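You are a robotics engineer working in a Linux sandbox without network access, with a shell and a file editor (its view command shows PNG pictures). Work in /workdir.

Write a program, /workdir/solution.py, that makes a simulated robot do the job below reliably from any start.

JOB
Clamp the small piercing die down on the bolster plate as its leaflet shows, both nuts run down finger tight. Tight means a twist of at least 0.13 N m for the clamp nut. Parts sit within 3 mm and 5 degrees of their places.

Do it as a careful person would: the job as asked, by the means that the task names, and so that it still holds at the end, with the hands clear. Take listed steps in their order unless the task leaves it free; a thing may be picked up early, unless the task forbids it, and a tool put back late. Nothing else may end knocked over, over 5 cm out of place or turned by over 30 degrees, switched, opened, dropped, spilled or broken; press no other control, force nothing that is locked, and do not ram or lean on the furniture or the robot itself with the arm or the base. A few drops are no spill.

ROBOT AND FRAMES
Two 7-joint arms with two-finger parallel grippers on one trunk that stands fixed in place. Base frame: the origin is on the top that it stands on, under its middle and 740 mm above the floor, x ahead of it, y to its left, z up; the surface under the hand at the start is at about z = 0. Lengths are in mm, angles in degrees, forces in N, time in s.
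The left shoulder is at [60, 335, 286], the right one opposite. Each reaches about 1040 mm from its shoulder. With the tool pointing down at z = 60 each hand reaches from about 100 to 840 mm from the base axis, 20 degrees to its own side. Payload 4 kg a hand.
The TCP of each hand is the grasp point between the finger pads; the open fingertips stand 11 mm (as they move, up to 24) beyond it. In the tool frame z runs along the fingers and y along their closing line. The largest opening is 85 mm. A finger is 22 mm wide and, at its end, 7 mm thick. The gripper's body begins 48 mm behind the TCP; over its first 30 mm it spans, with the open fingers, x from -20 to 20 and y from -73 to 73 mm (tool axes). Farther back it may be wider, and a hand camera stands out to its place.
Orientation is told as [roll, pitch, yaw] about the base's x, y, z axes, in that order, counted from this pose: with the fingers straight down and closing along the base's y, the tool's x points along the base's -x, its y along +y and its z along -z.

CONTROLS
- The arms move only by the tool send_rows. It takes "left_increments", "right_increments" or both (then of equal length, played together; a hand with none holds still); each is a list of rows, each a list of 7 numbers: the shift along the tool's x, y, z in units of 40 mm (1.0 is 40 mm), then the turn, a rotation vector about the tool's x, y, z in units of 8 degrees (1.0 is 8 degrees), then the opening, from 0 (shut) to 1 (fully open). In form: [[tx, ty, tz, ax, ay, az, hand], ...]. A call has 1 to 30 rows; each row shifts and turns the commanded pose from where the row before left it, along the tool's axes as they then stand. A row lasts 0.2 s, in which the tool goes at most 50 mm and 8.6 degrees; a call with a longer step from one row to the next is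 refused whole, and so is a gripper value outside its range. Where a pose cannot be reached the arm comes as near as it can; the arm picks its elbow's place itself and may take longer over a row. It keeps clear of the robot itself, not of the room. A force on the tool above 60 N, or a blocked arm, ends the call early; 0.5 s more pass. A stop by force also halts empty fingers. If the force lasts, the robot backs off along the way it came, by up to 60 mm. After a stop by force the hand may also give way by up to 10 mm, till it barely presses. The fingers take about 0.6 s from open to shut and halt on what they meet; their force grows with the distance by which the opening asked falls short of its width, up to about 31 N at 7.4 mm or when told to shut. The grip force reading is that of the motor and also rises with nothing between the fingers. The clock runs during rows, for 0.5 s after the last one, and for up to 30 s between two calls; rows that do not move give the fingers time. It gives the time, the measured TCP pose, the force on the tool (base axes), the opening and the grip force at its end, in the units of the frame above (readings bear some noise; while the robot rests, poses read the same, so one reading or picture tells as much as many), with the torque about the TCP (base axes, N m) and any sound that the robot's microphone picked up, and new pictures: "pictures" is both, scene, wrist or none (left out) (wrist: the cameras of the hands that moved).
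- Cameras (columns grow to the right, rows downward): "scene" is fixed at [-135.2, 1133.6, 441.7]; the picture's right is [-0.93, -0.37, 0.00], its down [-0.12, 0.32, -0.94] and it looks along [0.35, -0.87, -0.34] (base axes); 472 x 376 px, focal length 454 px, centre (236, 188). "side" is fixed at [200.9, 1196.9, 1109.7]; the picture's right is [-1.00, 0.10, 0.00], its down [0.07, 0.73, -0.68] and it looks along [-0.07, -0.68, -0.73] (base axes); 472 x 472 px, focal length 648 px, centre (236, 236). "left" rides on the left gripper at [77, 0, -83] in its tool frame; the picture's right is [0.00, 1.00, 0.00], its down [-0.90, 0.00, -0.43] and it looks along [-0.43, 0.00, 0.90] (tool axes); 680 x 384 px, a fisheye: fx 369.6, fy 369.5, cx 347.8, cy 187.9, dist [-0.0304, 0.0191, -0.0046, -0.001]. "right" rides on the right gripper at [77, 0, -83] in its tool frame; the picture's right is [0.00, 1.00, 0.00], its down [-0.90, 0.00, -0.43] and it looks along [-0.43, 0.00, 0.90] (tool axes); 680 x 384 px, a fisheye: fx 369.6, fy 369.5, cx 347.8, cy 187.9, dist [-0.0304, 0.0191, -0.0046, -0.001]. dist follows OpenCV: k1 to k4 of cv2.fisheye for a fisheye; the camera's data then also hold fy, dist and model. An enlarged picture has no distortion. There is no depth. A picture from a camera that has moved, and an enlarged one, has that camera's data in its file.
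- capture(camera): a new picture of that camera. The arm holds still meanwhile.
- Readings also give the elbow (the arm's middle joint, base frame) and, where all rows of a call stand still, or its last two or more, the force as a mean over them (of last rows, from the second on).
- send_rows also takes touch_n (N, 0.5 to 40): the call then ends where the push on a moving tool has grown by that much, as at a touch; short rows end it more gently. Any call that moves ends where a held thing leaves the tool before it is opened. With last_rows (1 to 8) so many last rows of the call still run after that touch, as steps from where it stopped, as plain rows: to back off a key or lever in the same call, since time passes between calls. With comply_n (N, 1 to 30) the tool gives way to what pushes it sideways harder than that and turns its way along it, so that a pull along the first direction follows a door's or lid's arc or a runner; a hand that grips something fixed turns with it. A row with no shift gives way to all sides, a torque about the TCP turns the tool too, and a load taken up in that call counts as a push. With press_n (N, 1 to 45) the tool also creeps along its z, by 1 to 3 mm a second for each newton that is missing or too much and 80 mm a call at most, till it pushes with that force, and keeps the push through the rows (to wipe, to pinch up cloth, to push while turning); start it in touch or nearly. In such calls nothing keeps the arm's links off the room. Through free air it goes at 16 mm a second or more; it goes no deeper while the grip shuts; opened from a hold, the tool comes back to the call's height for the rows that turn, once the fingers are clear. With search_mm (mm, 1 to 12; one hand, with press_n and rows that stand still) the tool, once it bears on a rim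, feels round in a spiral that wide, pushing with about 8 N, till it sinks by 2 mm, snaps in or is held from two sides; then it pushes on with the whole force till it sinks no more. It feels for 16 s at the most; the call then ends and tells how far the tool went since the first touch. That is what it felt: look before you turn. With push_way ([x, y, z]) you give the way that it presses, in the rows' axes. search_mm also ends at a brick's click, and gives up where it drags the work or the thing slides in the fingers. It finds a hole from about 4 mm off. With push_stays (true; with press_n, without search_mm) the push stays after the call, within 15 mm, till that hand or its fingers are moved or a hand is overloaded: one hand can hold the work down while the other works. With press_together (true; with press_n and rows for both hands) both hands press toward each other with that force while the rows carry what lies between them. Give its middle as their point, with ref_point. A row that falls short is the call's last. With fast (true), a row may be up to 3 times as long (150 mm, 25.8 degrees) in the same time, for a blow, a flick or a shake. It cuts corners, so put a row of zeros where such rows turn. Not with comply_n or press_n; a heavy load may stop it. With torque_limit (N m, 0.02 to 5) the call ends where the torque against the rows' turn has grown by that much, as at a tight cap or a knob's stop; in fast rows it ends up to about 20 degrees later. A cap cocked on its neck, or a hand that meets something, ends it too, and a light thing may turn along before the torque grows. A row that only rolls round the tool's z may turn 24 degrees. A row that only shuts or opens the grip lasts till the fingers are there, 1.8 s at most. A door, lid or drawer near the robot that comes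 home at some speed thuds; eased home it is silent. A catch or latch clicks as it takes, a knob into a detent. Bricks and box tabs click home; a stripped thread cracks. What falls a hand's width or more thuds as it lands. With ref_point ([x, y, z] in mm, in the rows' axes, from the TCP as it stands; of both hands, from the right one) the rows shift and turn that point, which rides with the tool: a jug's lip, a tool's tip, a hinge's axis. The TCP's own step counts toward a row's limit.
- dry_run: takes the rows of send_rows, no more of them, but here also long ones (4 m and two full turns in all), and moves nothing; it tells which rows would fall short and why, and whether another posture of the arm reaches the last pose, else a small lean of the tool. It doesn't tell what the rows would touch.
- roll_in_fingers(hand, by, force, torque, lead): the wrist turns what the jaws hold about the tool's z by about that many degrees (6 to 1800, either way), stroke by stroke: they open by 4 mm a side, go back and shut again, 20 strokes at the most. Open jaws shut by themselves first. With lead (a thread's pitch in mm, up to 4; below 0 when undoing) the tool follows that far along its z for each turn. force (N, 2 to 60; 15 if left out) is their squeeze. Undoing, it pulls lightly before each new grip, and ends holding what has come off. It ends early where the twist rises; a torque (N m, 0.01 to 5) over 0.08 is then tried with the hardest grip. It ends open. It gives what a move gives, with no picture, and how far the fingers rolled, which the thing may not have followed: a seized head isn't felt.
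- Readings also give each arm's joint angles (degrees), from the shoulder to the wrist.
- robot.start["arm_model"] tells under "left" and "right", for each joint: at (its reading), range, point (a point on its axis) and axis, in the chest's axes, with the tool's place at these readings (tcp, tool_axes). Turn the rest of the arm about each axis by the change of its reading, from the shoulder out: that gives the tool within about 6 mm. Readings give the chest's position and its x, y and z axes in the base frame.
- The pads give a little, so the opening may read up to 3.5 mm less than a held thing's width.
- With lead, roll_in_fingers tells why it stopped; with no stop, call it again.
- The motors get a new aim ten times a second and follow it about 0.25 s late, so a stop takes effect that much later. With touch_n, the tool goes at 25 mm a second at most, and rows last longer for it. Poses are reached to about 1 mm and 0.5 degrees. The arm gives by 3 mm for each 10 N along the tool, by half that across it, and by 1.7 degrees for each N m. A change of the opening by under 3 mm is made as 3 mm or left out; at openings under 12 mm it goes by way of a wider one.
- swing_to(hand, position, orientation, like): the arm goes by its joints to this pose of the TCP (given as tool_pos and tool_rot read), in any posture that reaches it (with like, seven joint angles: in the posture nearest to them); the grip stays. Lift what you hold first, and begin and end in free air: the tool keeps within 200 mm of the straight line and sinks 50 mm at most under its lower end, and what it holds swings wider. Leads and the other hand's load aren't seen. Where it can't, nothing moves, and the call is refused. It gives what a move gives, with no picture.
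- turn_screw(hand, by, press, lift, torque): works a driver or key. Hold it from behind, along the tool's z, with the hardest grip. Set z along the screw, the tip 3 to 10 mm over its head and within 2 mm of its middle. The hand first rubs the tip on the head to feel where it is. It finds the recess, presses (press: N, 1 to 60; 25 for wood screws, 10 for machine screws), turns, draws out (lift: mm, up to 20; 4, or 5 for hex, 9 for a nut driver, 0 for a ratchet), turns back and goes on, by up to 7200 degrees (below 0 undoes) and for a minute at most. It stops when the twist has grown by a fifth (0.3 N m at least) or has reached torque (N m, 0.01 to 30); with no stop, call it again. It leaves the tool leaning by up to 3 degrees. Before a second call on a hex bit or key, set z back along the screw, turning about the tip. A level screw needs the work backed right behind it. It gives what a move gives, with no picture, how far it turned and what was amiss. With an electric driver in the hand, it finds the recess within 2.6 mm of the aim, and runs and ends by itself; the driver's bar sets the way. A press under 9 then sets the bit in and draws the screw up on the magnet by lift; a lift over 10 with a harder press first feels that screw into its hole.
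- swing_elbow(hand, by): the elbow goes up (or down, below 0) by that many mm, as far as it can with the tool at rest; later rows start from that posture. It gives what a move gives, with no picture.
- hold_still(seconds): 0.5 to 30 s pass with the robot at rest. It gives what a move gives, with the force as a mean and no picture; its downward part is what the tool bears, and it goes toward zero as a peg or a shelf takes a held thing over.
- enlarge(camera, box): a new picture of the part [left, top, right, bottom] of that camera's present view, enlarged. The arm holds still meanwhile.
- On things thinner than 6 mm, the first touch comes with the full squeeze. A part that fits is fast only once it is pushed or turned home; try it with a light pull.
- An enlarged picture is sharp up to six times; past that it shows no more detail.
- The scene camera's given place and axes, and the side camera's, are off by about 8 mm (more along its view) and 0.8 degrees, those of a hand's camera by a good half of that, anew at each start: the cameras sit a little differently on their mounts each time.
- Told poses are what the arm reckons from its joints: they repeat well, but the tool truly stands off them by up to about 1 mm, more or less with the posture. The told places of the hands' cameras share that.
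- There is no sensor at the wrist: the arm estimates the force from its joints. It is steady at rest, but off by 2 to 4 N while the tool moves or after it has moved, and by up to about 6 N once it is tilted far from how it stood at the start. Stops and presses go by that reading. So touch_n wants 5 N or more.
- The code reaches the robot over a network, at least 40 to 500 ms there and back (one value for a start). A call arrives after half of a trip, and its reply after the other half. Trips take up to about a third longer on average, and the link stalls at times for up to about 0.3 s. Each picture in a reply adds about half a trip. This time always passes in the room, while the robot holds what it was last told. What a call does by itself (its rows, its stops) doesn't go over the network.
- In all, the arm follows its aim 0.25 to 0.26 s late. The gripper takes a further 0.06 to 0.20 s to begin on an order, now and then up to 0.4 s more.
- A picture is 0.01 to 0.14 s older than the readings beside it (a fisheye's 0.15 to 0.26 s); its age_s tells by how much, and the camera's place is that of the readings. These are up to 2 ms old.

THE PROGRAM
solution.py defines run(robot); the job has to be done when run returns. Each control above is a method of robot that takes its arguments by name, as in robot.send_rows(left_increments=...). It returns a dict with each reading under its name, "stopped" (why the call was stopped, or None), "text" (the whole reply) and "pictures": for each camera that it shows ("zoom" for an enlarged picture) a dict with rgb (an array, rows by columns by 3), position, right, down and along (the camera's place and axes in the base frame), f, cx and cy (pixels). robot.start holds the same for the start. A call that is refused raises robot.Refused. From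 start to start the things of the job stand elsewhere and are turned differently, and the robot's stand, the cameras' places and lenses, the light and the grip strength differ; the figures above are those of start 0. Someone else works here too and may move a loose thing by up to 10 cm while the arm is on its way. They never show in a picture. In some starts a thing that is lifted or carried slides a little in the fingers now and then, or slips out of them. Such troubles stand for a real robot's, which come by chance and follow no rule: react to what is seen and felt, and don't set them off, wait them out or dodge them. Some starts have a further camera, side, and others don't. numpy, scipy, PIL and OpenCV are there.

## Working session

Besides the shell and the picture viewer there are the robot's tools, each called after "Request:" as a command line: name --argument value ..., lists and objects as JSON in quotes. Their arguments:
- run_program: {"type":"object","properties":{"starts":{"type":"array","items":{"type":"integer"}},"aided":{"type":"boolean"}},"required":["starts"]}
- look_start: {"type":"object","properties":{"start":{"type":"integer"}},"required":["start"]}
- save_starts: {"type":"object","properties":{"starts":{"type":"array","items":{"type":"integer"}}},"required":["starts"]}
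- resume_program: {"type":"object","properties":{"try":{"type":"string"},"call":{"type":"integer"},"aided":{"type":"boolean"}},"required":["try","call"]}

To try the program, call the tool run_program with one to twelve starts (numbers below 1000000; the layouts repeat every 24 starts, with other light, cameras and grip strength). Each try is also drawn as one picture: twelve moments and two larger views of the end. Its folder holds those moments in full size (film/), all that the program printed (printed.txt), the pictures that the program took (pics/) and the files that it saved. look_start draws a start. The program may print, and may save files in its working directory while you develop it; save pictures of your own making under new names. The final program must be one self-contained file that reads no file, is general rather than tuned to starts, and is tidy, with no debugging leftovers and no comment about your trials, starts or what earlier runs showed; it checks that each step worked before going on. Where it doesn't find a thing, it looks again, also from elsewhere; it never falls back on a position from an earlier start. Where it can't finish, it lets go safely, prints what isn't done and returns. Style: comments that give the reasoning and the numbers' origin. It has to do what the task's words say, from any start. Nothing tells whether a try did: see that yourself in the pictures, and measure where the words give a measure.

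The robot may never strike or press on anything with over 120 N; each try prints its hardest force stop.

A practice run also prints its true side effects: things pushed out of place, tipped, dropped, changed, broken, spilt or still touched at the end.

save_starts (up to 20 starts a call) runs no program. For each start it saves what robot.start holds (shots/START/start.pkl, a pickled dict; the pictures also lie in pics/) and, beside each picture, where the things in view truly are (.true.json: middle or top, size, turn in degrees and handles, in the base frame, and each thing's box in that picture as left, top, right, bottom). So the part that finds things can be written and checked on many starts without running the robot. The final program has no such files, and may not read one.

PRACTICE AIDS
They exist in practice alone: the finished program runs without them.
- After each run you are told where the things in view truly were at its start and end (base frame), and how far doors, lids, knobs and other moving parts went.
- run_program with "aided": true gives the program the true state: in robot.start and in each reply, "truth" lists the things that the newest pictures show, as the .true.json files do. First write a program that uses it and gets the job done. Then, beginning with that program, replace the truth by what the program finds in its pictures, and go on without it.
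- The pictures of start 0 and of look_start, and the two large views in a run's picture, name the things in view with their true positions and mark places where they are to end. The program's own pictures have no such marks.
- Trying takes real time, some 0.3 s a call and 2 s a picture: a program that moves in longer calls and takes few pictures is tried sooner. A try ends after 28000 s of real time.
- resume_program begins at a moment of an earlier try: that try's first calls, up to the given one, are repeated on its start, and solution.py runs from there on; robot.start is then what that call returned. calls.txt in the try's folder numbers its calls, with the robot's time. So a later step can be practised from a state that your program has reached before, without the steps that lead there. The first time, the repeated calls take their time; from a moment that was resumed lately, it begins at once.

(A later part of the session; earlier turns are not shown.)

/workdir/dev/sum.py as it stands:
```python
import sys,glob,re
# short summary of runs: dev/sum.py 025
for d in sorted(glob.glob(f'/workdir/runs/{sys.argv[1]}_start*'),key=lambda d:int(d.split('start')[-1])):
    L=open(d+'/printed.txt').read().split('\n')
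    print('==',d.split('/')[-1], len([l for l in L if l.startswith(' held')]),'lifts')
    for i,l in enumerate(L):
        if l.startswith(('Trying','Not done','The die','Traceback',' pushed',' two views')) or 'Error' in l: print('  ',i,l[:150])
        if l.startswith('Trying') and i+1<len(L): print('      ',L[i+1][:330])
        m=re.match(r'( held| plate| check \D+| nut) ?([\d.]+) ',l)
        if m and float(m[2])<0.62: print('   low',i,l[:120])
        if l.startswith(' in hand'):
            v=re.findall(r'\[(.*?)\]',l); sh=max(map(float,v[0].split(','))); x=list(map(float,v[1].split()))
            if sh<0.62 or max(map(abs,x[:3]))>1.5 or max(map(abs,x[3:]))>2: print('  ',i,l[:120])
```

Request:
run_program --starts '[3,5,12,14,18,4]' --aided true

```text
start 3: the program ran to its end; ended at 2611 s after 1466 calls; force stops 0; side effects: none; picture: runs/028_start3/film.png
truly, at the start (base frame, mm): piercing die middle [121.0, 133.0, 15.0], turned 0.0 degrees; riser block middle [387.0, 438.0, 13.0], turned -154.0 degrees; heel block middle [190.0, 211.0, 19.0], turned 152.0 degrees; hairpin strap middle [187.0, 0.0, 6.0], turned 90.0 degrees; clamp washer middle [394.0, -41.0, 15.0], turned -95.0 degrees; riser block middle [242.0, 515.0, 13.0], turned 29.0 degrees; heel block middle [317.0, 587.0, 19.0], turned 147.0 degrees; hairpin strap middle [546.0, -54.0, 6.0], turned 120.0 degrees; clamp washer middle [390.0, -95.0, 15.0], turned -95.0 degrees; clamp nut middle [492.0, 44.0, 9.0], turned -82.0 degrees; clamp nut middle [223.0, -184.0, 9.0], turned -147.0 degrees; clamping leaflet middle [556.0, 304.0, 133.0], turned -85.0 degrees; washer rest middle [392.0, -68.0, 6.0], turned -95.0 degrees; trial blank middle [331.0, -305.0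, 40.0], turned -90.0 degrees; blank stand middle [346.0, -305.0, 20.0], turned -90.0 degrees; die insert middle [226.0, -285.0, 7.0], turned 90.0 degrees
truly, at the end (base frame, mm): piercing die middle [346.0, 171.0, 65.0], turned -90.0 degrees; riser block middle [346.0, 206.0, 37.0], turned 90.0 degrees; heel block middle [346.0, 30.0, 43.0], turned 122.0 degrees; hairpin strap middle [346.0, 273.0, 68.0], turned 90.0 degrees; clamp washer middle [345.0, 252.0, 77.0], turned -6.0 degrees; riser block middle [346.0, 134.0, 37.0], turned 90.0 degrees; heel block middle [346.0, 310.0, 43.0], turned -33.0 degrees; hairpin strap middle [346.0, 68.0, 68.0], turned -90.0 degrees; clamp washer middle [346.0, 88.0, 77.0], turned 1.0 degrees; clamp nut middle [510.0, 77.0, 10.0], turned -19.0 degrees; clamp nut middle [346.0, 252.0, 89.0], turned -75.0 degrees; clamping leaflet middle [556.0, 304.0, 133.0], turned -85.0 degrees; washer rest middle [393.0, -68.0, 6.0], turned -92.0 degrees
ut [0.46, 0.46] []
Trying again: a clamp nut is nowhere to be seen.
[339.9 170.5 304.9] None [{'centre': [510.0, 77.0, 10.0], 'yaw': -19.0, 'tilt': 90, 'foot_top_z': [-5.0, 24.0]}, {'centre': [346.0, 252.0, 89.0], 'yaw': -75.0, 'tilt': 0, 'foot_top_z': [80.0, 98.0]}]
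stock clamp nut 1.17 [508.52  79.5    0.  ] 37.68
spot clamp nut [0.38, 0.31] []
Trying again: a clamp nut is nowhere to be seen.
[279.7 239.8 304.4] None [{'centre': [510.0, 77.0, 10.0], 'yaw': -19.0, 'tilt': 90, 'foot_top_z': [-5.0, 24.0]}, {'centre': [346.0, 252.0, 89.0], 'yaw': -75.0, 'tilt': 0, 'foot_top_z': [80.0, 98.0]}]
Trying again: a clamp nut is nowhere to be seen.
[339.6 170.  304.4] None [{'centre': [510.0, 77.0, 10.0], 'yaw': -19.0, 'tilt': 90, 'foot_top_z': [-5.0, 24.0]}, {'centre': [346.0, 252.0, 89.0], 'yaw': -75.0, 'tilt': 0, 'foot_top_z': [80.0, 98.0]}]
Trying again: a clamp nut is nowhere to be seen.
[280.1 240.  304.7] None [{'centre': [510.0, 77.0, 10.0], 'yaw': -19.0, 'tilt': 90, 'foot_top_z': [-5.0, 24.0]}, {'centre': [346.0, 252.0, 89.0], 'yaw': -75.0, 'tilt': 0, 'foot_top_z': [80.0, 98.0]}]
Trying again: a clamp nut is nowhere to be seen.
[339.7 170.3 304.9] None [{'centre': [510.0, 77.0, 10.0], 'yaw': -19.0, 'tilt': 90, 'foot_top_z': [-5.0, 24.0]}, {'centre': [346.0, 252.0, 89.0], 'yaw': -75.0, 'tilt': 0, 'foot_top_z': [80.0, 98.0]}]
Trying again: a clamp nut is nowhere to be seen.
[280.3 240.  304.5] None [{'centre': [510.0, 77.0, 10.0], 'yaw': -19.0, 'tilt': 90, 'foot_top_z': [-5.0, 24.0]}, {'centre': [346.0, 252.0, 89.0], 'yaw': -75.0, 'tilt': 0, 'foot_top_z': [80.0, 98.0]}]
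Trying again: a clamp nut is nowhere to be seen.
[339.9 170.5 305.1] None [{'centre': [510.0, 77.0, 10.0], 'yaw': -19.0, 'tilt': 90, 'foot_top_z': [-5.0, 24.0]}, {'centre': [346.0, 252.0, 89.0], 'yaw': -75.0, 'tilt': 0, 'foot_top_z': [80.0, 98.0]}]
stock clamp nut 0.91 [343.11 106.72  74.  ] 14.05
spot clamp nut [0.36, 0.32] []
Trying again: a clamp nut is nowhere to be seen.
[279.7 240.1 304.5] None [{'centre': [510.0, 77.0, 10.0], 'yaw': -19.0, 'tilt': 90, 'foot_top_z': [-5.0, 24.0]}, {'centre': [346.0, 252.0, 89.0], 'yaw': -75.0, 'tilt': 0, 'foot_top_z': [80.0, 98.0]}]
Trying again: a clamp nut is nowhere to be seen.
[339.7 170.3 304.9] None [{'centre': [510.0, 77.0, 10.0], 'yaw': -19.0, 'tilt': 90, 'foot_top_z': [-5.0, 24.0]}, {'centre': [346.0, 252.0, 89.0], 'yaw': -75.0, 'tilt': 0, 'foot_top_z': [80.0, 98.0]}]
Not done: the clamp nut could not be mounted. Still to be mounted: clamp nut.

start 5: the program ran to its end; ended at 1228 s after 561 calls; force stops 0; side effects: none; picture: runs/028_start5/film.png
truly, at the start (base frame, mm): piercing die middle [239.0, 543.0, 15.0], turned -173.0 degrees; riser block middle [446.0, 352.0, 13.0], turned -42.0 degrees; heel block middle [441.0, 497.0, 19.0], turned 72.0 degrees; hairpin strap middle [185.0, -112.0, 6.0], turned -107.0 degrees; clamp washer middle [358.0, -6.0, 15.0], turned -94.0 degrees; riser block middle [185.0, 394.0, 13.0], turned -164.0 degrees; heel block middle [609.0, 498.0, 19.0], turned 163.0 degrees; hairpin strap middle [196.0, 23.0, 6.0], turned -27.0 degrees; clamp washer middle [354.0, -59.0, 15.0], turned -94.0 degrees; clamp nut middle [452.0, 256.0, 9.0], turned -67.0 degrees; clamp nut middle [167.0, 234.0, 9.0], turned -171.0 degrees; washer rest middle [356.0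, -33.0, 6.0], turned -94.0 degrees; clamping leaflet middle [612.0, 101.0, 133.0], turned -94.0 degrees; light switch rocker middle [734.0, 500.0, 503.0], turned to 7.0 degrees (shut -7.0, open 7.0); trial blank middle [331.0, -255.0, 40.0], turned -90.0 degrees; blank stand middle [346.0, -255.0, 20.0], turned -90.0 degrees
truly, at the end (base frame, mm): piercing die middle [346.0, 220.0, 65.0], turned -90.0 degrees; riser block middle [346.0, 256.0, 37.0], turned 90.0 degrees; heel block middle [345.0, 360.0, 43.0], turned -108.0 degrees; hairpin strap middle [346.0, 118.0, 68.0], turned -90.0 degrees; clamp washer middle [346.0, 138.0, 77.0], turned 1.0 degrees; riser block middle [346.0, 184.0, 37.0], turned 90.0 degrees; heel block middle [346.0, 80.0, 43.0], turned -47.0 degrees; hairpin strap middle [347.0, 322.0, 68.0], turned 90.0 degrees; clamp washer middle [346.0, 301.0, 77.0], turned 144.0 degrees; clamp nut middle [346.0, 302.0, 89.0], turned -19.0 degrees; clamp nut middle [346.0, 138.0, 89.0], turned -134.0 degrees; washer rest middle [356.0, -32.0, 6.0], turned -92.0 degrees; clamping leaflet middle [612.0, 101.0, 133.0], turned -94.0 degrees; trial blank middle [331.0, -255.0, 40.0], turned -90.0 degrees; blank stand middle [346.0, -255.0, 20.0], turned -90.0 degrees; die insert middle [226.0, -235.0, 7.0], turned 90.0 degrees
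truly, parts that move: light switch rocker turns from -7 (shut) to 7 (open) degrees: 7 at the start, 7 to 7 on the way, 7 at the end
 -0.21  0.09  0.3   0.  ] 31.1
 plate 0.92 [-0.01  0.49 -0.24] [0.03 0.01 0.17]
 put False 0.04 [ 0.02 -0.44  7.54  0.13  0.09  0.12] [-1.  -0.1 -0.3]
 check clamp washer 0.99 [ 0.17 -0.53 -0.    0.   -0.    0.  ]
PLAN clamp nut left transfer 0.0 19.0 0 0.0 0.0 [452.99 255.81  -0.  ]
spot clamp nut [0.96, 0.16] [0.94]
PLAN clamp nut left transfer 0.0 19.0 0 0.0 0.0 [451.84 256.11  -0.  ]
 down None [ 0.51 -0.02  0.15  0.1  -0.1   0.02] [ 1.1 -0.6 -1. ]
 grip 18.8 19.0 [-0.05 -0.46  0.15  0.1  -0.1   0.02] [ 0.  -0.2 -1.8]
 held 0.88 [ 0.12 -0.18  0.14  0.    0.   -0.03]
 in hand [0.87, 0.81, 0.4, 0.33, 0.21] [-0.04 -0.03  0.16  0.18 -0.08 -0.02] 18.8
 plate 0.84 [-1.16  1.15 -0.26] [ 0.07 -0.01  0.19]
 put True 0.25 [-0.25 -0.15 11.25  0.02  0.03  0.11] [0.4 0.6 0.4]
 roll 360 360.0 None [345.9 302.1 116.9] 29.1 [-1.2 -1.8  0.9]
 nut 0.95 [-0.37 -0.1  10.08  0.   -0.    0.15]
 roll 1800 940.0 None [345.9 301.9 114.8] 29.1 [-1.4 -1.3  0.3]
 nut 0.97 [-0.24 -0.54  5.4   0.   -0.   19.84]
 roll 1471 862.0 the twist at the wrist rose to the torque asked for [345.6 301.8 110.7] 29.1 [-0.1 -0.7 -1.7]
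 nut 0.96 [-0.89 -0.38  1.5   0.   -0.   47.75]
 roll 668 2.0 the twist at the wrist rose to the torque asked for [346.  302.3 110.6] 29.1 [ 0.3 -0.9 -0.9]
PLAN clamp nut right transfer 0.5 19.0 0 0.0 0.0 [168.07 234.12  -0.  ]
spot clamp nut [0.8, 0.34] [0.94]
PLAN clamp nut right transfer 0.0 19.0 0 0.0 0.0 [167.33 233.8   -0.  ]
 down None [-0.35  0.02  0.25 -0.    0.    0.06] [-0.4  1.   1.7]
 grip 18.8 19.0 [ 0.86  0.09  0.05 -0.    0.    0.06] [-0.7  1.2  0.3]
 held 0.92 [-0.72  0.85  0.25  0.    0.    0.08]
 in hand [0.89, 0.85, 0.48, 0.23, 0.15] [-0.03  0.11 -0.1   0.1   0.05  0.01] 18.8
 plate 0.76 [ 0.55 -0.28 -0.55] [ 0.03  0.01 -0.13]
 put True 0.08 [ 0.03  0.24 11.08  0.09 -0.26  0.14] [0.4 1.3 1.6]
 roll 360 360.0 None [345.1 137.  116.4] 29.1 [0.1 1.7 1.2]
 nut 0.92 [0.11 0.16 9.26 0.   0.   0.02]
 roll 1800 890.0 None [345.4 137.  114.1] 29.1 [-1.1  2.7  0.8]
 nut 0.92 [-0.02  0.37  4.58 -0.   -0.    9.81]
 roll 1302 900.0 None [346.1 137.3 111.2] 29.1 [1.5 1.5 1.2]
 nut 0.91 [-0.1   0.36  0.57 -0.   -0.    9.81]
 roll 477 11.0 the twist at the wrist rose to the torque asked for [346.6 137.8 109.6] 29.1 [-0.7  1.1  0.8]
 nut 0.94 [ -0.     0.12   0.78   0.     0.   -10.53]
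 roll 519 2.0 the twist at the wrist rose to the torque asked for [346.3 137.4 110.2] 29.1 [0.1 0.8 0.2]
The die is clamped: all parts are at their places and both nuts are tight.

start 12: the program ran to its end; ended at 2262 s after 1056 calls; force stops 0; side effects: none; picture: runs/028_start12/film.png
truly, at the start (base frame, mm): piercing die middle [307.0, 494.0, 15.0], turned -107.0 degrees; riser block middle [152.0, 254.0, 13.0], turned 137.0 degrees; heel block middle [429.0, 654.0, 19.0], turned 119.0 degrees; hairpin strap middle [146.0, -2.0, 6.0], turned 89.0 degrees; clamp washer middle [293.0, -71.0, 15.0], turned -65.0 degrees; riser block middle [411.0, 547.0, 13.0], turned 124.0 degrees; heel block middle [388.0, 448.0, 19.0], turned 0.0 degrees; hairpin strap middle [235.0, 241.0, 6.0], turned -104.0 degrees; clamp washer middle [316.0, -120.0, 15.0], turned -65.0 degrees; clamp nut middle [423.0, 107.0, 9.0], turned 51.0 degrees; clamp nut middle [98.0, -45.0, 9.0], turned 177.0 degrees; washer rest middle [305.0, -95.0, 6.0], turned -65.0 degrees; clamping leaflet middle [564.0, 327.0, 133.0], turned -89.0 degrees; trial blank middle [331.0, -255.0, 40.0], turned -90.0 degrees; side gauge middle [509.0, -240.0, 4.0], turned 0.0 degrees; die insert middle [226.0, -235.0, 7.0], turned 90.0 degrees
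truly, at the end (base frame, mm): piercing die middle [307.0, 494.0, 15.0], turned -107.0 degrees; riser block middle [152.0, 254.0, 13.0], turned 137.0 degrees; heel block middle [429.0, 654.0, 19.0], turned 119.0 degrees; hairpin strap middle [146.0, -2.0, 6.0], turned 89.0 degrees; clamp washer middle [293.0, -71.0, 15.0], turned -65.0 degrees; riser block middle [407.0, 549.0, 11.0], turned -94.0 degrees; heel block middle [388.0, 448.0, 19.0], turned 0.0 degrees; hairpin strap middle [235.0, 241.0, 6.0], turned -104.0 degrees; clamp washer middle [316.0, -120.0, 15.0], turned -65.0 degrees; clamp nut middle [423.0, 107.0, 9.0], turned 51.0 degrees; clamp nut middle [98.0, -45.0, 9.0], turned 177.0 degrees; clamping leaflet middle [564.0, 327.0, 133.0], turned -89.0 degrees; die insert middle [226.0, -745.0, 7.0], turned 90.0 degrees; die insert middle [226.0, -315.0, 7.0], turned -90.0 degrees; trial blank middle [331.0, -255.0, 40.0], turned -90.0 degrees; stripper bar middle [361.0, -790.0, 5.0], turned 0.0 degrees
 -0.  ] 90.3
spot riser block [0.51, 0.48] [0.4, 0.37]
 two views 0.36 [ 507.23 -202.09   -3.9     9.98    8.16   89.51]
stock riser block 0.94 [ 508.73 -255.07    0.  ] 89.82
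spot riser block [0.44, 0.44] [0.3, 0.31]
 two views 0.24 [ 483.53 -239.63  -14.18    4.89    4.94   89.87]
Trying again: a riser block is nowhere to be seen.
[ 512.7 -228.2  176.7] None [{'centre': [152.0, 254.0, 13.0], 'yaw': 137.0, 'tilt': 0, 'foot_top_z': [0.0, 26.0]}, {'centre': [407.0, 549.0, 11.0], 'yaw': -94.0, 'tilt': 90, 'foot_top_z': [0.0, 22.0]}]
Trying again: a riser block is nowhere to be seen.
[280.6 239.8 304.6] None [{'centre': [152.0, 254.0, 13.0], 'yaw': 137.0, 'tilt': 0, 'foot_top_z': [0.0, 26.0]}, {'centre': [407.0, 549.0, 11.0], 'yaw': -94.0, 'tilt': 90, 'foot_top_z': [0.0, 22.0]}]
Trying again: a riser block is nowhere to be seen.
[339.7 170.7 304.5] None [{'centre': [152.0, 254.0, 13.0], 'yaw': 137.0, 'tilt': 0, 'foot_top_z': [0.0, 26.0]}, {'centre': [407.0, 549.0, 11.0], 'yaw': -94.0, 'tilt': 90, 'foot_top_z': [0.0, 22.0]}]
Trying again: a riser block is nowhere to be seen.
[279.9 240.2 305.3] None [{'centre': [152.0, 254.0, 13.0], 'yaw': 137.0, 'tilt': 0, 'foot_top_z': [0.0, 26.0]}, {'centre': [407.0, 549.0, 11.0], 'yaw': -94.0, 'tilt': 90, 'foot_top_z': [0.0, 22.0]}]
Trying again: a riser block is nowhere to be seen.
[340.1 169.8 304.6] None [{'centre': [152.0, 254.0, 13.0], 'yaw': 137.0, 'tilt': 0, 'foot_top_z': [0.0, 26.0]}, {'centre': [407.0, 549.0, 11.0], 'yaw': -94.0, 'tilt': 90, 'foot_top_z': [0.0, 22.0]}]
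Trying again: a riser block is nowhere to be seen.
[280.1 239.7 304.7] None [{'centre': [152.0, 254.0, 13.0], 'yaw': 137.0, 'tilt': 0, 'foot_top_z': [0.0, 26.0]}, {'centre': [407.0, 549.0, 11.0], 'yaw': -94.0, 'tilt': 90, 'foot_top_z': [0.0, 22.0]}]
Trying again: a riser block is nowhere to be seen.
[340.2 169.5 305.6] None [{'centre': [152.0, 254.0, 13.0], 'yaw': 137.0, 'tilt': 0, 'foot_top_z': [0.0, 26.0]}, {'centre': [407.0, 549.0, 11.0], 'yaw': -94.0, 'tilt': 90, 'foot_top_z': [0.0, 22.0]}]
Trying again: a riser block is nowhere to be seen.
[280.1 239.7 305. ] None [{'centre': [152.0, 254.0, 13.0], 'yaw': 137.0, 'tilt': 0, 'foot_top_z': [0.0, 26.0]}, {'centre': [407.0, 549.0, 11.0], 'yaw': -94.0, 'tilt': 90, 'foot_top_z': [0.0, 22.0]}]
Not done: the riser block could not be mounted. Still to be mounted: riser block, riser block, piercing die, heel block, heel block, hairpin strap, hairpin strap, clamp washer, clamp washer, clamp nut, clamp nut.

start 14: the program ran to its end; ended at 1439 s after 606 calls; force stops 0; side effects: none; picture: runs/028_start14/film.png
truly, at the start (base frame, mm): piercing die middle [72.0, 200.0, 15.0], turned 138.0 degrees; riser block middle [286.0, 352.0, 13.0], turned 89.0 degrees; heel block middle [262.0, 445.0, 19.0], turned -104.0 degrees; hairpin strap middle [381.0, -18.0, 6.0], turned -1.0 degrees; clamp washer middle [282.0, -117.0, 15.0], turned -61.0 degrees; riser block middle [267.0, 601.0, 13.0], turned 127.0 degrees; heel block middle [160.0, 342.0, 19.0], turned 17.0 degrees; hairpin strap middle [374.0, -167.0, 6.0], turned 93.0 degrees; clamp washer middle [308.0, -164.0, 15.0], turned -61.0 degrees; clamp nut middle [178.0, -23.0, 9.0], turned -5.0 degrees; clamp nut middle [145.0, 69.0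, 9.0], turned -87.0 degrees; clamping leaflet middle [550.0, 192.0, 133.0], turned -91.0 degrees; light switch rocker middle [685.0, 450.0, 503.0], turned to 7.0 degrees (shut -7.0, open 7.0); washer rest middle [295.0, -140.0, 6.0], turned -61.0 degrees
truly, at the end (base frame, mm): piercing die middle [296.0, 171.0, 65.0], turned -90.0 degrees; riser block middle [296.0, 134.0, 37.0], turned 90.0 degrees; heel block middle [296.0, 310.0, 43.0], turned -105.0 degrees; hairpin strap middle [296.0, 273.0, 68.0], turned 89.0 degrees; clamp washer middle [296.0, 253.0, 77.0], turned 29.0 degrees; riser block middle [296.0, 206.0, 37.0], turned -90.0 degrees; heel block middle [296.0, 30.0, 43.0], turned 136.0 degrees; hairpin strap middle [296.0, 69.0, 68.0], turned -90.0 degrees; clamp washer middle [295.0, 88.0, 77.0], turned 30.0 degrees; clamp nut middle [296.0, 88.0, 89.0], turned 165.0 degrees; clamp nut middle [296.0, 252.0, 89.0], turned 105.0 degrees; washer rest middle [295.0, -140.0, 6.0], turned -61.0 degrees; clamping leaflet middle [550.0, 192.0, 133.0], turned -91.0 degrees; trial blank middle [281.0, -305.0, 40.0], turned -90.0 degrees; blank stand middle [296.0, -305.0, 20.0], turned -90.0 degrees; die insert middle [176.0, -285.0, 7.0], turned 90.0 degrees
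truly, parts that move: light switch rocker turns from -7 (shut) to 7 (open) degrees: 7 at the start, 7 to 7 on the way, 7 at the end
plate 0.96 [-0.5  -0.43  0.07] [-0.04  0.01 -0.01]
 put False -0.35 [ 0.02  0.16  7.16  0.14 -0.08  0.  ] [-1.1  0.3  1.1]
 check clamp washer 0.98 [ 0.42  0.5  -0.    0.   -0.    0.  ]
PLAN clamp nut right transfer 0.0 19.0 0 0.0 0.0 [143.78  68.38   0.  ]
spot clamp nut [0.98, 0.39] [0.95]
PLAN clamp nut right transfer 0.0 19.0 0 0.0 0.0 [144.66  68.68   0.  ]
 down None [-0.17 -0.06 -0.05  0.1   0.2  -0.04] [-2.2 -0.1  2.1]
 grip 18.8 19.0 [ 0.25  0.21  0.25 -0.1  -0.    0.06] [-2.1 -0.5  0.9]
 held 0.95 [ 0.61 -0.65  0.19 -0.   -0.    0.13]
 in hand [0.89, 0.84, 0.37, 0.17, 0.26] [ 0.07 -0.14 -0.11 -0.23 -0.12  0.01] 18.8
 plate 0.83 [-0.04  0.28 -0.37] [ 0.03 -0.02 -0.04]
 put False -0.04 [ 0.06  0.15 10.96 -0.14  0.04  0.09] [-2.5 -1.8  5.9]
 roll 360 360.0 None [295.7 252.  116.5] 29.2 [-1.   0.6  1.4]
 nut 0.94 [ 0.25  0.19  9.23 -0.    0.   -0.07]
 roll 1800 980.0 None [296.7 252.1 114.2] 29.2 [-2.3 -1.   1.6]
 nut 0.89 [-0.3   0.24  4.73 -0.    0.   40.01]
 roll 1333 811.0 the twist at the wrist rose to the torque asked for [295.4 252.2 109.8] 29.6 [-1.8 -0.9  0.6]
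 nut 0.96 [ -0.08   0.52   0.54  -0.    -0.   -11.87]
 roll 470 2.0 the twist at the wrist rose to the torque asked for [295.6 252.  109.8] 29.6 [-0.7 -0.1  1.3]
PLAN clamp nut right transfer 0.0 19.0 0 0.0 0.0 [177.46 -22.81  -0.  ]
spot clamp nut [0.96, 0.19] [0.99]
PLAN clamp nut right transfer 0.0 19.0 0 0.0 0.0 [178.37 -22.56   0.  ]
 down None [-0.19 -0.04  0.55  0.    0.   -0.04] [-2.2 -0.5  1.2]
 grip 18.8 19.0 [-0.21  0.1  -0.75  0.    0.   -0.04] [-1.5 -0.5  1.2]
 held 0.96 [ 0.14  0.05  0.19 -0.   -0.    0.05]
 in hand [0.89, 0.85, 0.36, 0.34, 0.22] [-0.05  0.05  0.08 -0.05 -0.03  0.01] 18.8
 plate 0.76 [-0.6   0.07  0.  ] [ 0.02 -0.05 -0.21]
 put True -0.49 [ 0.09 -0.12 10.51 -0.36 -0.2  -0.07] [-2.3 -1.4  2.9]
 roll 360 360.0 None [295.9  88.1 117.8] 29.2 [-0.8  0.9  1.5]
 nut 0.95 [ 0.22  0.09  9.07 -0.   -0.   -0.  ]
 roll 1800 840.0 None [296.1  87.9 115. ] 29.2 [-1.2 -0.2  2.1]
 nut 0.95 [-0.06  0.1   5.32  0.   -0.    0.42]
 roll 1455 900.0 None [296.2  87.8 111.4] 29.6 [-0.9  0.2  1.7]
 nut 0.94 [-0.08  0.19  1.   -0.    0.    0.7 ]
 roll 564 71.0 the twist at the wrist rose to the torque asked for [296.1  88.1 110.6] 29.6 [-1.1 -0.2  1.6]
 nut 0.95 [ 0.07  0.13  0.38 -0.    0.   45.73]
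 roll 437 1.0 the twist at the wrist rose to the torque asked for [294.9  89.1 109.8] 29.6 [-1.  -0.7  2.2]
The die is clamped: all parts are at their places and both nuts are tight.

start 18: the program ran to its end; ended at 1447 s after 694 calls; force stops 0; side effects: none; picture: runs/028_start18/film.png
truly, at the start (base frame, mm): piercing die middle [131.0, 75.0, 15.0], turned -43.0 degrees; riser block middle [234.0, 461.0, 13.0], turned -5.0 degrees; heel block middle [394.0, 238.0, 19.0], turned 139.0 degrees; hairpin strap middle [562.0, -102.0, 6.0], turned -166.0 degrees; clamp washer middle [268.0, -62.0, 15.0], turned -109.0 degrees; riser block middle [437.0, 586.0, 13.0], turned 103.0 degrees; heel block middle [343.0, 434.0, 19.0], turned -46.0 degrees; hairpin strap middle [140.0, -109.0, 6.0], turned -124.0 degrees; clamp washer middle [250.0, -113.0, 15.0], turned -109.0 degrees; clamp nut middle [390.0, 103.0, 9.0], turned 37.0 degrees; clamp nut middle [224.0, 78.0, 9.0], turned 73.0 degrees; clamping leaflet middle [549.0, 222.0, 133.0], turned -91.0 degrees; light switch rocker middle [684.0, 450.0, 503.0], turned to 7.0 degrees (shut -7.0, open 7.0); washer rest middle [259.0, -88.0, 6.0], turned -109.0 degrees; trial blank middle [281.0, -305.0, 40.0], turned -90.0 degrees; blank stand middle [296.0, -305.0, 20.0], turned -90.0 degrees
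truly, at the end (base frame, mm): piercing die middle [297.0, 170.0, 65.0], turned -90.0 degrees; riser block middle [296.0, 134.0, 37.0], turned -90.0 degrees; heel block middle [296.0, 310.0, 43.0], turned 49.0 degrees; hairpin strap middle [296.0, 68.0, 68.0], turned -90.0 degrees; clamp washer middle [296.0, 251.0, 77.0], turned -31.0 degrees; riser block middle [296.0, 206.0, 37.0], turned -90.0 degrees; heel block middle [295.0, 30.0, 43.0], turned 104.0 degrees; hairpin strap middle [296.0, 271.0, 68.0], turned 90.0 degrees; clamp washer middle [295.0, 88.0, 77.0], turned -15.0 degrees; clamp nut middle [296.0, 252.0, 89.0], turned 106.0 degrees; clamp nut middle [296.0, 88.0, 89.0], turned 104.0 degrees; washer rest middle [260.0, -87.0, 6.0], turned -107.0 degrees; clamping leaflet middle [549.0, 222.0, 133.0], turned -91.0 degrees; trial blank middle [281.0, -305.0, 40.0], turned -90.0 degrees; die leaflet middle [580.0, -580.0, 133.0], turned -90.0 degrees; blank stand middle [296.0, -305.0, 20.0], turned -90.0 degrees
truly, parts that move: light switch rocker turns from -7 (shut) to 7 (open) degrees: 7 at the start, 7 to 7 on the way, 7 at the end
-2.1 -0.3  1.6]
 roll 360 360.0 None [296.  252.3 117.3] 29.1 [-1.3 -0.7 -0.3]
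 nut 0.97 [-0.58 -0.    9.87  0.   -0.    0.15]
 roll 1800 790.0 None [295.6 252.2 113.6] 29.1 [-0.7 -0.8  0.1]
 nut 0.95 [-0.13  0.01  6.26 -0.   -0.   -9.55]
 roll 1648 900.0 None [295.8 252.1 110.8] 29.1 [-0.9 -0.4  0.3]
 nut 0.94 [-0.35 -0.16  1.95  0.   -0.   -9.13]
 roll 760 119.0 the twist at the wrist rose to the torque asked for [295.9 252.3 110.8] 29.1 [-1.1 -0.8 -0.4]
 nut 0.96 [-0.73 -0.16  1.    0.   -0.   49.53]
 roll 565 1.0 the twist at the wrist rose to the torque asked for [295.7 252.2 109.7] 29.1 [-1.1 -1.   0.5]
PLAN clamp nut right transfer 4.95 19.0 0 10.0 0.0 [223.2   76.79   0.  ]
spot clamp nut [0.96, 0.21] [0.96]
PLAN clamp nut left by_way_of_bench 8.24 19.0 -26 20.0 0.0 [224.29  78.     0.  ]
spot clamp nut [0.95, 0.36] [0.99]
PLAN clamp nut left by_way_of_bench 7.29 19.0 -26 20.0 0.0 [224.44  78.29   0.  ]
 down None [ 0.96  0.54 -0.33 -0.2   0.1   0.21] [-1.3 -2.4  2. ]
 grip 21.8 19.0 [ 0.19  0.59  0.38 -0.12  0.3  -0.24] [-0.5 -1.4  1.8]
 held 0.91 [ 0.04 -0.24  0.49 -0.   -0.    0.32]
 in hand [0.85, 0.79, 0.19, 0.19, 0.07] [-0.1   0.05  0.04 -0.25 -0.26  0.02] 21.1
 put True -0.48 [ 0.29 -0.18 -0.48  0.09 -0.12 -0.24] [-0.7 -0.5  0.5]
PLAN clamp nut left transfer 0.0 19.0 0 0.0 0.0 [220. 600.   0.]
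spot clamp nut [0.99, 0.49] [0.98]
PLAN clamp nut left transfer 0.0 19.0 0 0.0 0.0 [221.03 599.13   0.  ]
 down None [-0.03 -0.54 -0.05 -0.    0.    0.15] [-1.3  0.5  1.6]
 grip 18.9 19.0 [-0.18  0.51  0.65 -0.1   0.   -0.35] [-2.2 -0.4  2.3]
 held 0.95 [-0.13 -0.11 -0.01 -0.   -0.   -0.01]
 in hand [0.94, 0.89, 0.42, 0.25, 0.18] [-0.01 -0.    0.    0.03  0.02 -0.  ] 18.9
 plate 0.93 [ 0.14  0.34 -0.03] [0.03 0.03 0.  ]
 put True -0.56 [-0.02 -0.13 10.44 -0.11  0.02  0.22] [-1.2  0.5  1.2]
 roll 360 360.0 None [296.1  88.2 116.3] 29.1 [-3.1  0.   0.6]
 nut 0.95 [-0.06 -0.07  8.83 -0.   -0.    0.47]
 roll 1800 850.0 None [296.2  88.  113.7] 29.1 [-1.5  1.1  2. ]
 nut 0.93 [ 0.02  0.42  4.6   0.    0.   49.89]
 roll 1305 900.0 None [295.9  87.8 108.8] 29.1 [-1.8 -1.4 -0.4]
 nut 0.92 [ 0.07  0.64  0.43 -0.    0.   49.86]
 roll 447 42.0 the twist at the wrist rose to the torque asked for [296.1  88.4 110.6] 29.1 [-1.1 -1.7  0.6]
 nut 0.91 [-0.05  0.16  0.44 -0.   -0.   49.32]
 roll 451 2.0 the twist at the wrist rose to the torque asked for [296.1  88.3 110.5] 29.1 [-1.1 -0.2  1. ]
The die is clamped: all parts are at their places and both nuts are tight.

start 4: the program ran to its end; ended at 1176 s after 577 calls; force stops 0; side effects: none; picture: runs/028_start4/film.png
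truly, at the start (base frame, mm): piercing die middle [246.0, 548.0, 15.0], turned 19.0 degrees; riser block middle [191.0, 331.0, 13.0], turned -127.0 degrees; heel block middle [358.0, 442.0, 19.0], turned -20.0 degrees; hairpin strap middle [237.0, 120.0, 6.0], turned -68.0 degrees; clamp washer middle [315.0, -55.0, 15.0], turned -57.0 degrees; riser block middle [613.0, 491.0, 13.0], turned -83.0 degrees; heel block middle [431.0, 500.0, 19.0], turned -127.0 degrees; hairpin strap middle [429.0, -102.0, 6.0], turned 104.0 degrees; clamp washer middle [345.0, -100.0, 15.0], turned -57.0 degrees; clamp nut middle [260.0, 23.0, 9.0], turned -9.0 degrees; clamp nut middle [190.0, 215.0, 9.0], turned -123.0 degrees; light switch rocker middle [734.0, 500.0, 503.0], turned to 7.0 degrees (shut -7.0, open 7.0); clamping leaflet middle [565.0, 238.0, 133.0], turned -91.0 degrees; washer rest middle [330.0, -77.0, 6.0], turned -57.0 degrees
truly, at the end (base frame, mm): piercing die middle [346.0, 220.0, 65.0], turned 90.0 degrees; riser block middle [346.0, 257.0, 37.0], turned -90.0 degrees; heel block middle [346.0, 81.0, 43.0], turned 130.0 degrees; hairpin strap middle [346.0, 119.0, 68.0], turned -90.0 degrees; clamp washer middle [346.0, 303.0, 77.0], turned 35.0 degrees; riser block middle [346.0, 185.0, 37.0], turned -90.0 degrees; heel block middle [347.0, 360.0, 43.0], turned 50.0 degrees; hairpin strap middle [346.0, 322.0, 68.0], turned 90.0 degrees; clamp washer middle [347.0, 139.0, 77.0], turned 29.0 degrees; clamp nut middle [346.0, 302.0, 89.0], turned 47.0 degrees; clamp nut middle [346.0, 138.0, 89.0], turned 45.0 degrees; clamping leaflet middle [565.0, 238.0, 133.0], turned -91.0 degrees; washer rest middle [330.0, -77.0, 6.0], turned -58.0 degrees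; trial blank middle [331.0, -255.0, 40.0], turned -90.0 degrees; blank stand middle [346.0, -255.0, 20.0], turned -90.0 degrees; die insert middle [226.0, -235.0, 7.0], turned 90.0 degrees
truly, parts that move: light switch rocker turns from -7 (shut) to 7 (open) degrees: 7 at the start, 7 to 7 on the way, 7 at the end
-0.27 -0.22  0.1 ] [-1.7 -1.   2.8]
 check clamp washer 0.96 [ 0.2  -0.46 -0.   -0.    0.    0.  ]
PLAN clamp nut left transfer 0.0 19.0 0 0.0 0.0 [258.59  22.67   0.  ]
spot clamp nut [0.96, 0.17] [0.96]
PLAN clamp nut left transfer 0.0 19.0 0 0.0 0.0 [260.31  23.95   0.  ]
 down None [ 0.1  -0.23  0.05  0.2   0.3   0.11] [ 0.3 -2.3  2. ]
 grip 18.9 19.0 [-0.18 -0.34 -0.15  0.2   0.3   0.11] [-0.8 -0.2  1.6]
 held 0.98 [-0.4   0.39 -0.21  0.   -0.   -0.12]
 in hand [0.86, 0.8, 0.26, 0.18, 0.15] [ 0.23  0.   -0.1   0.01 -0.48 -0.01] 18.9
 plate 0.78 [0.14 0.58 0.21] [ 0.   -0.01 -0.29]
 put True -1.19 [ 0.48  0.28  9.81 -0.12  0.1  -0.15] [0.2 0.9 2.5]
 roll 360 360.0 None [345.9 301.9 116.4] 29.2 [-0.4 -2.3  0.9]
 nut 0.93 [ 0.16  0.42  8.17 -0.    0.   -0.68]
 roll 1800 880.0 None [346.  302.4 114.2] 29.2 [ 1.  -0.5  1.6]
 nut 0.96 [-0.12 -0.66  4.3   0.   -0.   18.48]
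 roll 1244 900.0 None [346.1 301.4 109.9] 29.2 [ 1.  -1.2  0.9]
 nut 0.97 [-0.05 -0.32  0.27  0.    0.   17.83]
 roll 414 21.0 the twist at the wrist rose to the torque asked for [346.2 302.8 109.4] 29.2 [ 2.4 -1.4  1.4]
 nut 0.95 [ 0.2   0.24 -0.31 -0.   -0.   -9.96]
 roll 360 2.0 the twist at the wrist rose to the torque asked for [346.2 301.8 109.6] 29.2 [-0.4 -0.3  1.2]
PLAN clamp nut right transfer 0.5 19.0 0 0.0 0.0 [188.76 215.15   0.  ]
spot clamp nut [0.97, 0.34] [0.96]
PLAN clamp nut right transfer 0.0 19.0 0 0.0 0.0 [190.34 214.45   0.  ]
 down None [ 0.43 -0.33 -0.25 -0.   -0.1  -0.31] [ 0.4  0.5 -0.2]
 grip 18.9 19.0 [-0.37 -0.65 -0.55 -0.2   0.3  -0.31] [ 0.3  1.2 -0.5]
 held 0.96 [ 0.4   0.53  0.47 -0.    0.    0.24]
 in hand [0.89, 0.84, 0.42, 0.3, 0.24] [-0.01  0.02  0.23 -0.53 -0.24  0.02] 18.9
 plate 0.87 [-0.27 -0.02 -0.01] [-0.02 -0.02 -0.23]
 put False 0.14 [ 0.3   0.21 11.14  0.1   0.09  0.21] [-0.1 -1.2  6.8]
 roll 360 360.0 None [346.1 138.  117.4] 29.2 [ 0.3  1.1 -0.3]
 nut 0.89 [ 0.13  0.12  9.4  -0.    0.    0.2 ]
 roll 1800 830.0 None [345.9 137.7 114.3] 29.2 [ 0.2  1.5 -0.8]
 nut 0.96 [ 0.18 -0.73  5.65  0.    0.   10.75]
 roll 1522 900.0 None [346.2 138.2 110.1] 29.2 [ 0.6  0.4 -0.6]
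 nut 0.94 [ 0.11 -0.88  1.22  0.    0.   11.14]
 roll 611 71.0 the twist at the wrist rose to the torque asked for [345.8 138.  110.8] 29.2 [0.3 0.9 0.4]
 nut 0.93 [ 0.28  0.2   0.96 -0.    0.   46.52]
 roll 558 1.0 the twist at the wrist rose to the torque asked for [346.5 137.4 110.6] 29.2 [0.1 0.5 0. ]
The die is clamped: all parts are at their places and both nuts are tight.
```

```bash
cd /workdir
for s in 3 12; do echo == $s; grep -n -A1 "^Trying" runs/028_start$s/printed.txt | grep -v "^--" | head -24 | cut -c1-260; done; python3 dev/sum.py 028 | awk '/start(5|14|18|4) /{p=1} /start(3|12) /{p=0} p' | cut -c1-200; grep -c . runs/028_start12/calls.txt
```

```text
== 3
132:Trying again: the clamp nut has slipped out of the fingers.
133-[491.9  44.1  99. ] stopped in row 5 (left hand): the held thing left the tool; the commanded pose is now the measured one [{'centre': [510.0, 77.0, 10.0], 'yaw': -19.0, 'tilt': 90, 'foot_top_z': [-5.0, 24.0]}, {'centre': [346.0, 252.0, 89.0], 'yaw': -75.0
137:Trying again: a clamp nut is nowhere to be seen.
138-[339.9 170.5 304.9] None [{'centre': [510.0, 77.0, 10.0], 'yaw': -19.0, 'tilt': 90, 'foot_top_z': [-5.0, 24.0]}, {'centre': [346.0, 252.0, 89.0], 'yaw': -75.0, 'tilt': 0, 'foot_top_z': [80.0, 98.0]}]
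141:Trying again: a clamp nut is nowhere to be seen.
142-[279.7 239.8 304.4] None [{'centre': [510.0, 77.0, 10.0], 'yaw': -19.0, 'tilt': 90, 'foot_top_z': [-5.0, 24.0]}, {'centre': [346.0, 252.0, 89.0], 'yaw': -75.0, 'tilt': 0, 'foot_top_z': [80.0, 98.0]}]
143:Trying again: a clamp nut is nowhere to be seen.
144-[339.6 170.  304.4] None [{'centre': [510.0, 77.0, 10.0], 'yaw': -19.0, 'tilt': 90, 'foot_top_z': [-5.0, 24.0]}, {'centre': [346.0, 252.0, 89.0], 'yaw': -75.0, 'tilt': 0, 'foot_top_z': [80.0, 98.0]}]
145:Trying again: a clamp nut is nowhere to be seen.
146-[280.1 240.  304.7] None [{'centre': [510.0, 77.0, 10.0], 'yaw': -19.0, 'tilt': 90, 'foot_top_z': [-5.0, 24.0]}, {'centre': [346.0, 252.0, 89.0], 'yaw': -75.0, 'tilt': 0, 'foot_top_z': [80.0, 98.0]}]
147:Trying again: a clamp nut is nowhere to be seen.
148-[339.7 170.3 304.9] None [{'centre': [510.0, 77.0, 10.0], 'yaw': -19.0, 'tilt': 90, 'foot_top_z': [-5.0, 24.0]}, {'centre': [346.0, 252.0, 89.0], 'yaw': -75.0, 'tilt': 0, 'foot_top_z': [80.0, 98.0]}]
149:Trying again: a clamp nut is nowhere to be seen.
150-[280.3 240.  304.5] None [{'centre': [510.0, 77.0, 10.0], 'yaw': -19.0, 'tilt': 90, 'foot_top_z': [-5.0, 24.0]}, {'centre': [346.0, 252.0, 89.0], 'yaw': -75.0, 'tilt': 0, 'foot_top_z': [80.0, 98.0]}]
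151:Trying again: a clamp nut is nowhere to be seen.
152-[339.9 170.5 305.1] None [{'centre': [510.0, 77.0, 10.0], 'yaw': -19.0, 'tilt': 90, 'foot_top_z': [-5.0, 24.0]}, {'centre': [346.0, 252.0, 89.0], 'yaw': -75.0, 'tilt': 0, 'foot_top_z': [80.0, 98.0]}]
155:Trying again: a clamp nut is nowhere to be seen.
156-[279.7 240.1 304.5] None [{'centre': [510.0, 77.0, 10.0], 'yaw': -19.0, 'tilt': 90, 'foot_top_z': [-5.0, 24.0]}, {'centre': [346.0, 252.0, 89.0], 'yaw': -75.0, 'tilt': 0, 'foot_top_z': [80.0, 98.0]}]
157:Trying again: a clamp nut is nowhere to be seen.
158-[339.7 170.3 304.9] None [{'centre': [510.0, 77.0, 10.0], 'yaw': -19.0, 'tilt': 90, 'foot_top_z': [-5.0, 24.0]}, {'centre': [346.0, 252.0, 89.0], 'yaw': -75.0, 'tilt': 0, 'foot_top_z': [80.0, 98.0]}]
== 12
21:Trying again: the riser block has slipped out of the fingers.
22-[411.3 548.2 118.1] stopped in row 6 (left hand): the held thing left the tool; the commanded pose is now the measured one [{'centre': [152.0, 254.0, 13.0], 'yaw': 137.0, 'tilt': 0, 'foot_top_z': [0.0, 26.0]}, {'centre': [407.0, 549.0, 11.0], 'yaw': -94.0, 
27:Trying again: a riser block is nowhere to be seen.
28-[ 522.4 -213.   177.9] None [{'centre': [152.0, 254.0, 13.0], 'yaw': 137.0, 'tilt': 0, 'foot_top_z': [0.0, 26.0]}, {'centre': [407.0, 549.0, 11.0], 'yaw': -94.0, 'tilt': 90, 'foot_top_z': [0.0, 22.0]}]
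35:Trying again: a riser block is nowhere to be seen.
36-[ 512.7 -228.2  176.7] None [{'centre': [152.0, 254.0, 13.0], 'yaw': 137.0, 'tilt': 0, 'foot_top_z': [0.0, 26.0]}, {'centre': [407.0, 549.0, 11.0], 'yaw': -94.0, 'tilt': 90, 'foot_top_z': [0.0, 22.0]}]
37:Trying again: a riser block is nowhere to be seen.
38-[280.6 239.8 304.6] None [{'centre': [152.0, 254.0, 13.0], 'yaw': 137.0, 'tilt': 0, 'foot_top_z': [0.0, 26.0]}, {'centre': [407.0, 549.0, 11.0], 'yaw': -94.0, 'tilt': 90, 'foot_top_z': [0.0, 22.0]}]
39:Trying again: a riser block is nowhere to be seen.
40-[339.7 170.7 304.5] None [{'centre': [152.0, 254.0, 13.0], 'yaw': 137.0, 'tilt': 0, 'foot_top_z': [0.0, 26.0]}, {'centre': [407.0, 549.0, 11.0], 'yaw': -94.0, 'tilt': 90, 'foot_top_z': [0.0, 22.0]}]
41:Trying again: a riser block is nowhere to be seen.
42-[279.9 240.2 305.3] None [{'centre': [152.0, 254.0, 13.0], 'yaw': 137.0, 'tilt': 0, 'foot_top_z': [0.0, 26.0]}, {'centre': [407.0, 549.0, 11.0], 'yaw': -94.0, 'tilt': 90, 'foot_top_z': [0.0, 22.0]}]
43:Trying again: a riser block is nowhere to be seen.
44-[340.1 169.8 304.6] None [{'centre': [152.0, 254.0, 13.0], 'yaw': 137.0, 'tilt': 0, 'foot_top_z': [0.0, 26.0]}, {'centre': [407.0, 549.0, 11.0], 'yaw': -94.0, 'tilt': 90, 'foot_top_z': [0.0, 22.0]}]
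45:Trying again: a riser block is nowhere to be seen.
46-[280.1 239.7 304.7] None [{'centre': [152.0, 254.0, 13.0], 'yaw': 137.0, 'tilt': 0, 'foot_top_z': [0.0, 26.0]}, {'centre': [407.0, 549.0, 11.0], 'yaw': -94.0, 'tilt': 90, 'foot_top_z': [0.0, 22.0]}]
47:Trying again: a riser block is nowhere to be seen.
48-[340.2 169.5 305.6] None [{'centre': [152.0, 254.0, 13.0], 'yaw': 137.0, 'tilt': 0, 'foot_top_z': [0.0, 26.0]}, {'centre': [407.0, 549.0, 11.0], 'yaw': -94.0, 'tilt': 90, 'foot_top_z': [0.0, 22.0]}]
49:Trying again: a riser block is nowhere to be seen.
50-[280.1 239.7 305. ] None [{'centre': [152.0, 254.0, 13.0], 'yaw': 137.0, 'tilt': 0, 'foot_top_z': [0.0, 26.0]}, {'centre': [407.0, 549.0, 11.0], 'yaw': -94.0, 'tilt': 90, 'foot_top_z': [0.0, 22.0]}]
== 028_start4 11 lifts
   low 61  plate 0.61 [-0.29  0.98  0.12] [ 0.01 -0.02 -0.06]
   142 The die is clamped: all parts are at their places and both nuts are tight.
== 028_start5 11 lifts
   low 61  plate 0.55 [0.12 0.3  0.2 ] [-0.01  0.01  0.  ]
   142 The die is clamped: all parts are at their places and both nuts are tight.
== 028_start14 12 lifts
   41  in hand [0.91, 0.85, 0.85, 0.85, 0.15] [ 0.12  0.02 -3.79 -0.03 -0.05  0.11] 50.0
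   51 Trying again: the heel block has slipped out of the fingers.
       [262.9 444.8 150.5] stopped in row 7 (left hand): the held thing left the tool; the commanded pose is now the measured one [{'centre': [263.0, 445.0, 19.0], 'yaw': -105.0, 'tilt': 0, 'foot_top_
   148 The die is clamped: all parts are at their places and both nuts are tight.
== 028_start18 13 lifts
   20 Trying again: the riser block has slipped out of the fingers.
       [437.7 588.3 146.5] stopped in row 8 (left hand): the held thing left the tool; the commanded pose is now the measured one [{'centre': [234.0, 461.0, 13.0], 'yaw': -5.0, 'tilt': 0, 'foot_top_z'
   29  in hand [0.87, 0.82, 0.12, 0.13, 0.07] [-0.01 -0.51 -2.29 -0.45  0.02  0.02] 67.8
   105  pushed stopped in row 3 (left hand): it sank and bears again, or is held from two sides; the commanded pose is now the measured one -3.7 [-1.8  1.   
   122 Trying again: the fingers shut to 0 mm at the clamp nut.
       [390.1 103.   28.1] None [{'centre': [398.0, 31.0, 9.0], 'yaw': 31.0, 'tilt': 0, 'foot_top_z': [0.0, 18.0]}, {'centre': [224.0, 78.0, 9.0], 'yaw': 73.0, 'tilt': 0, 'foot_top_z': [0.0, 18.0]}]
   173 The die is clamped: all parts are at their places and both nuts are tight.
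1056
```

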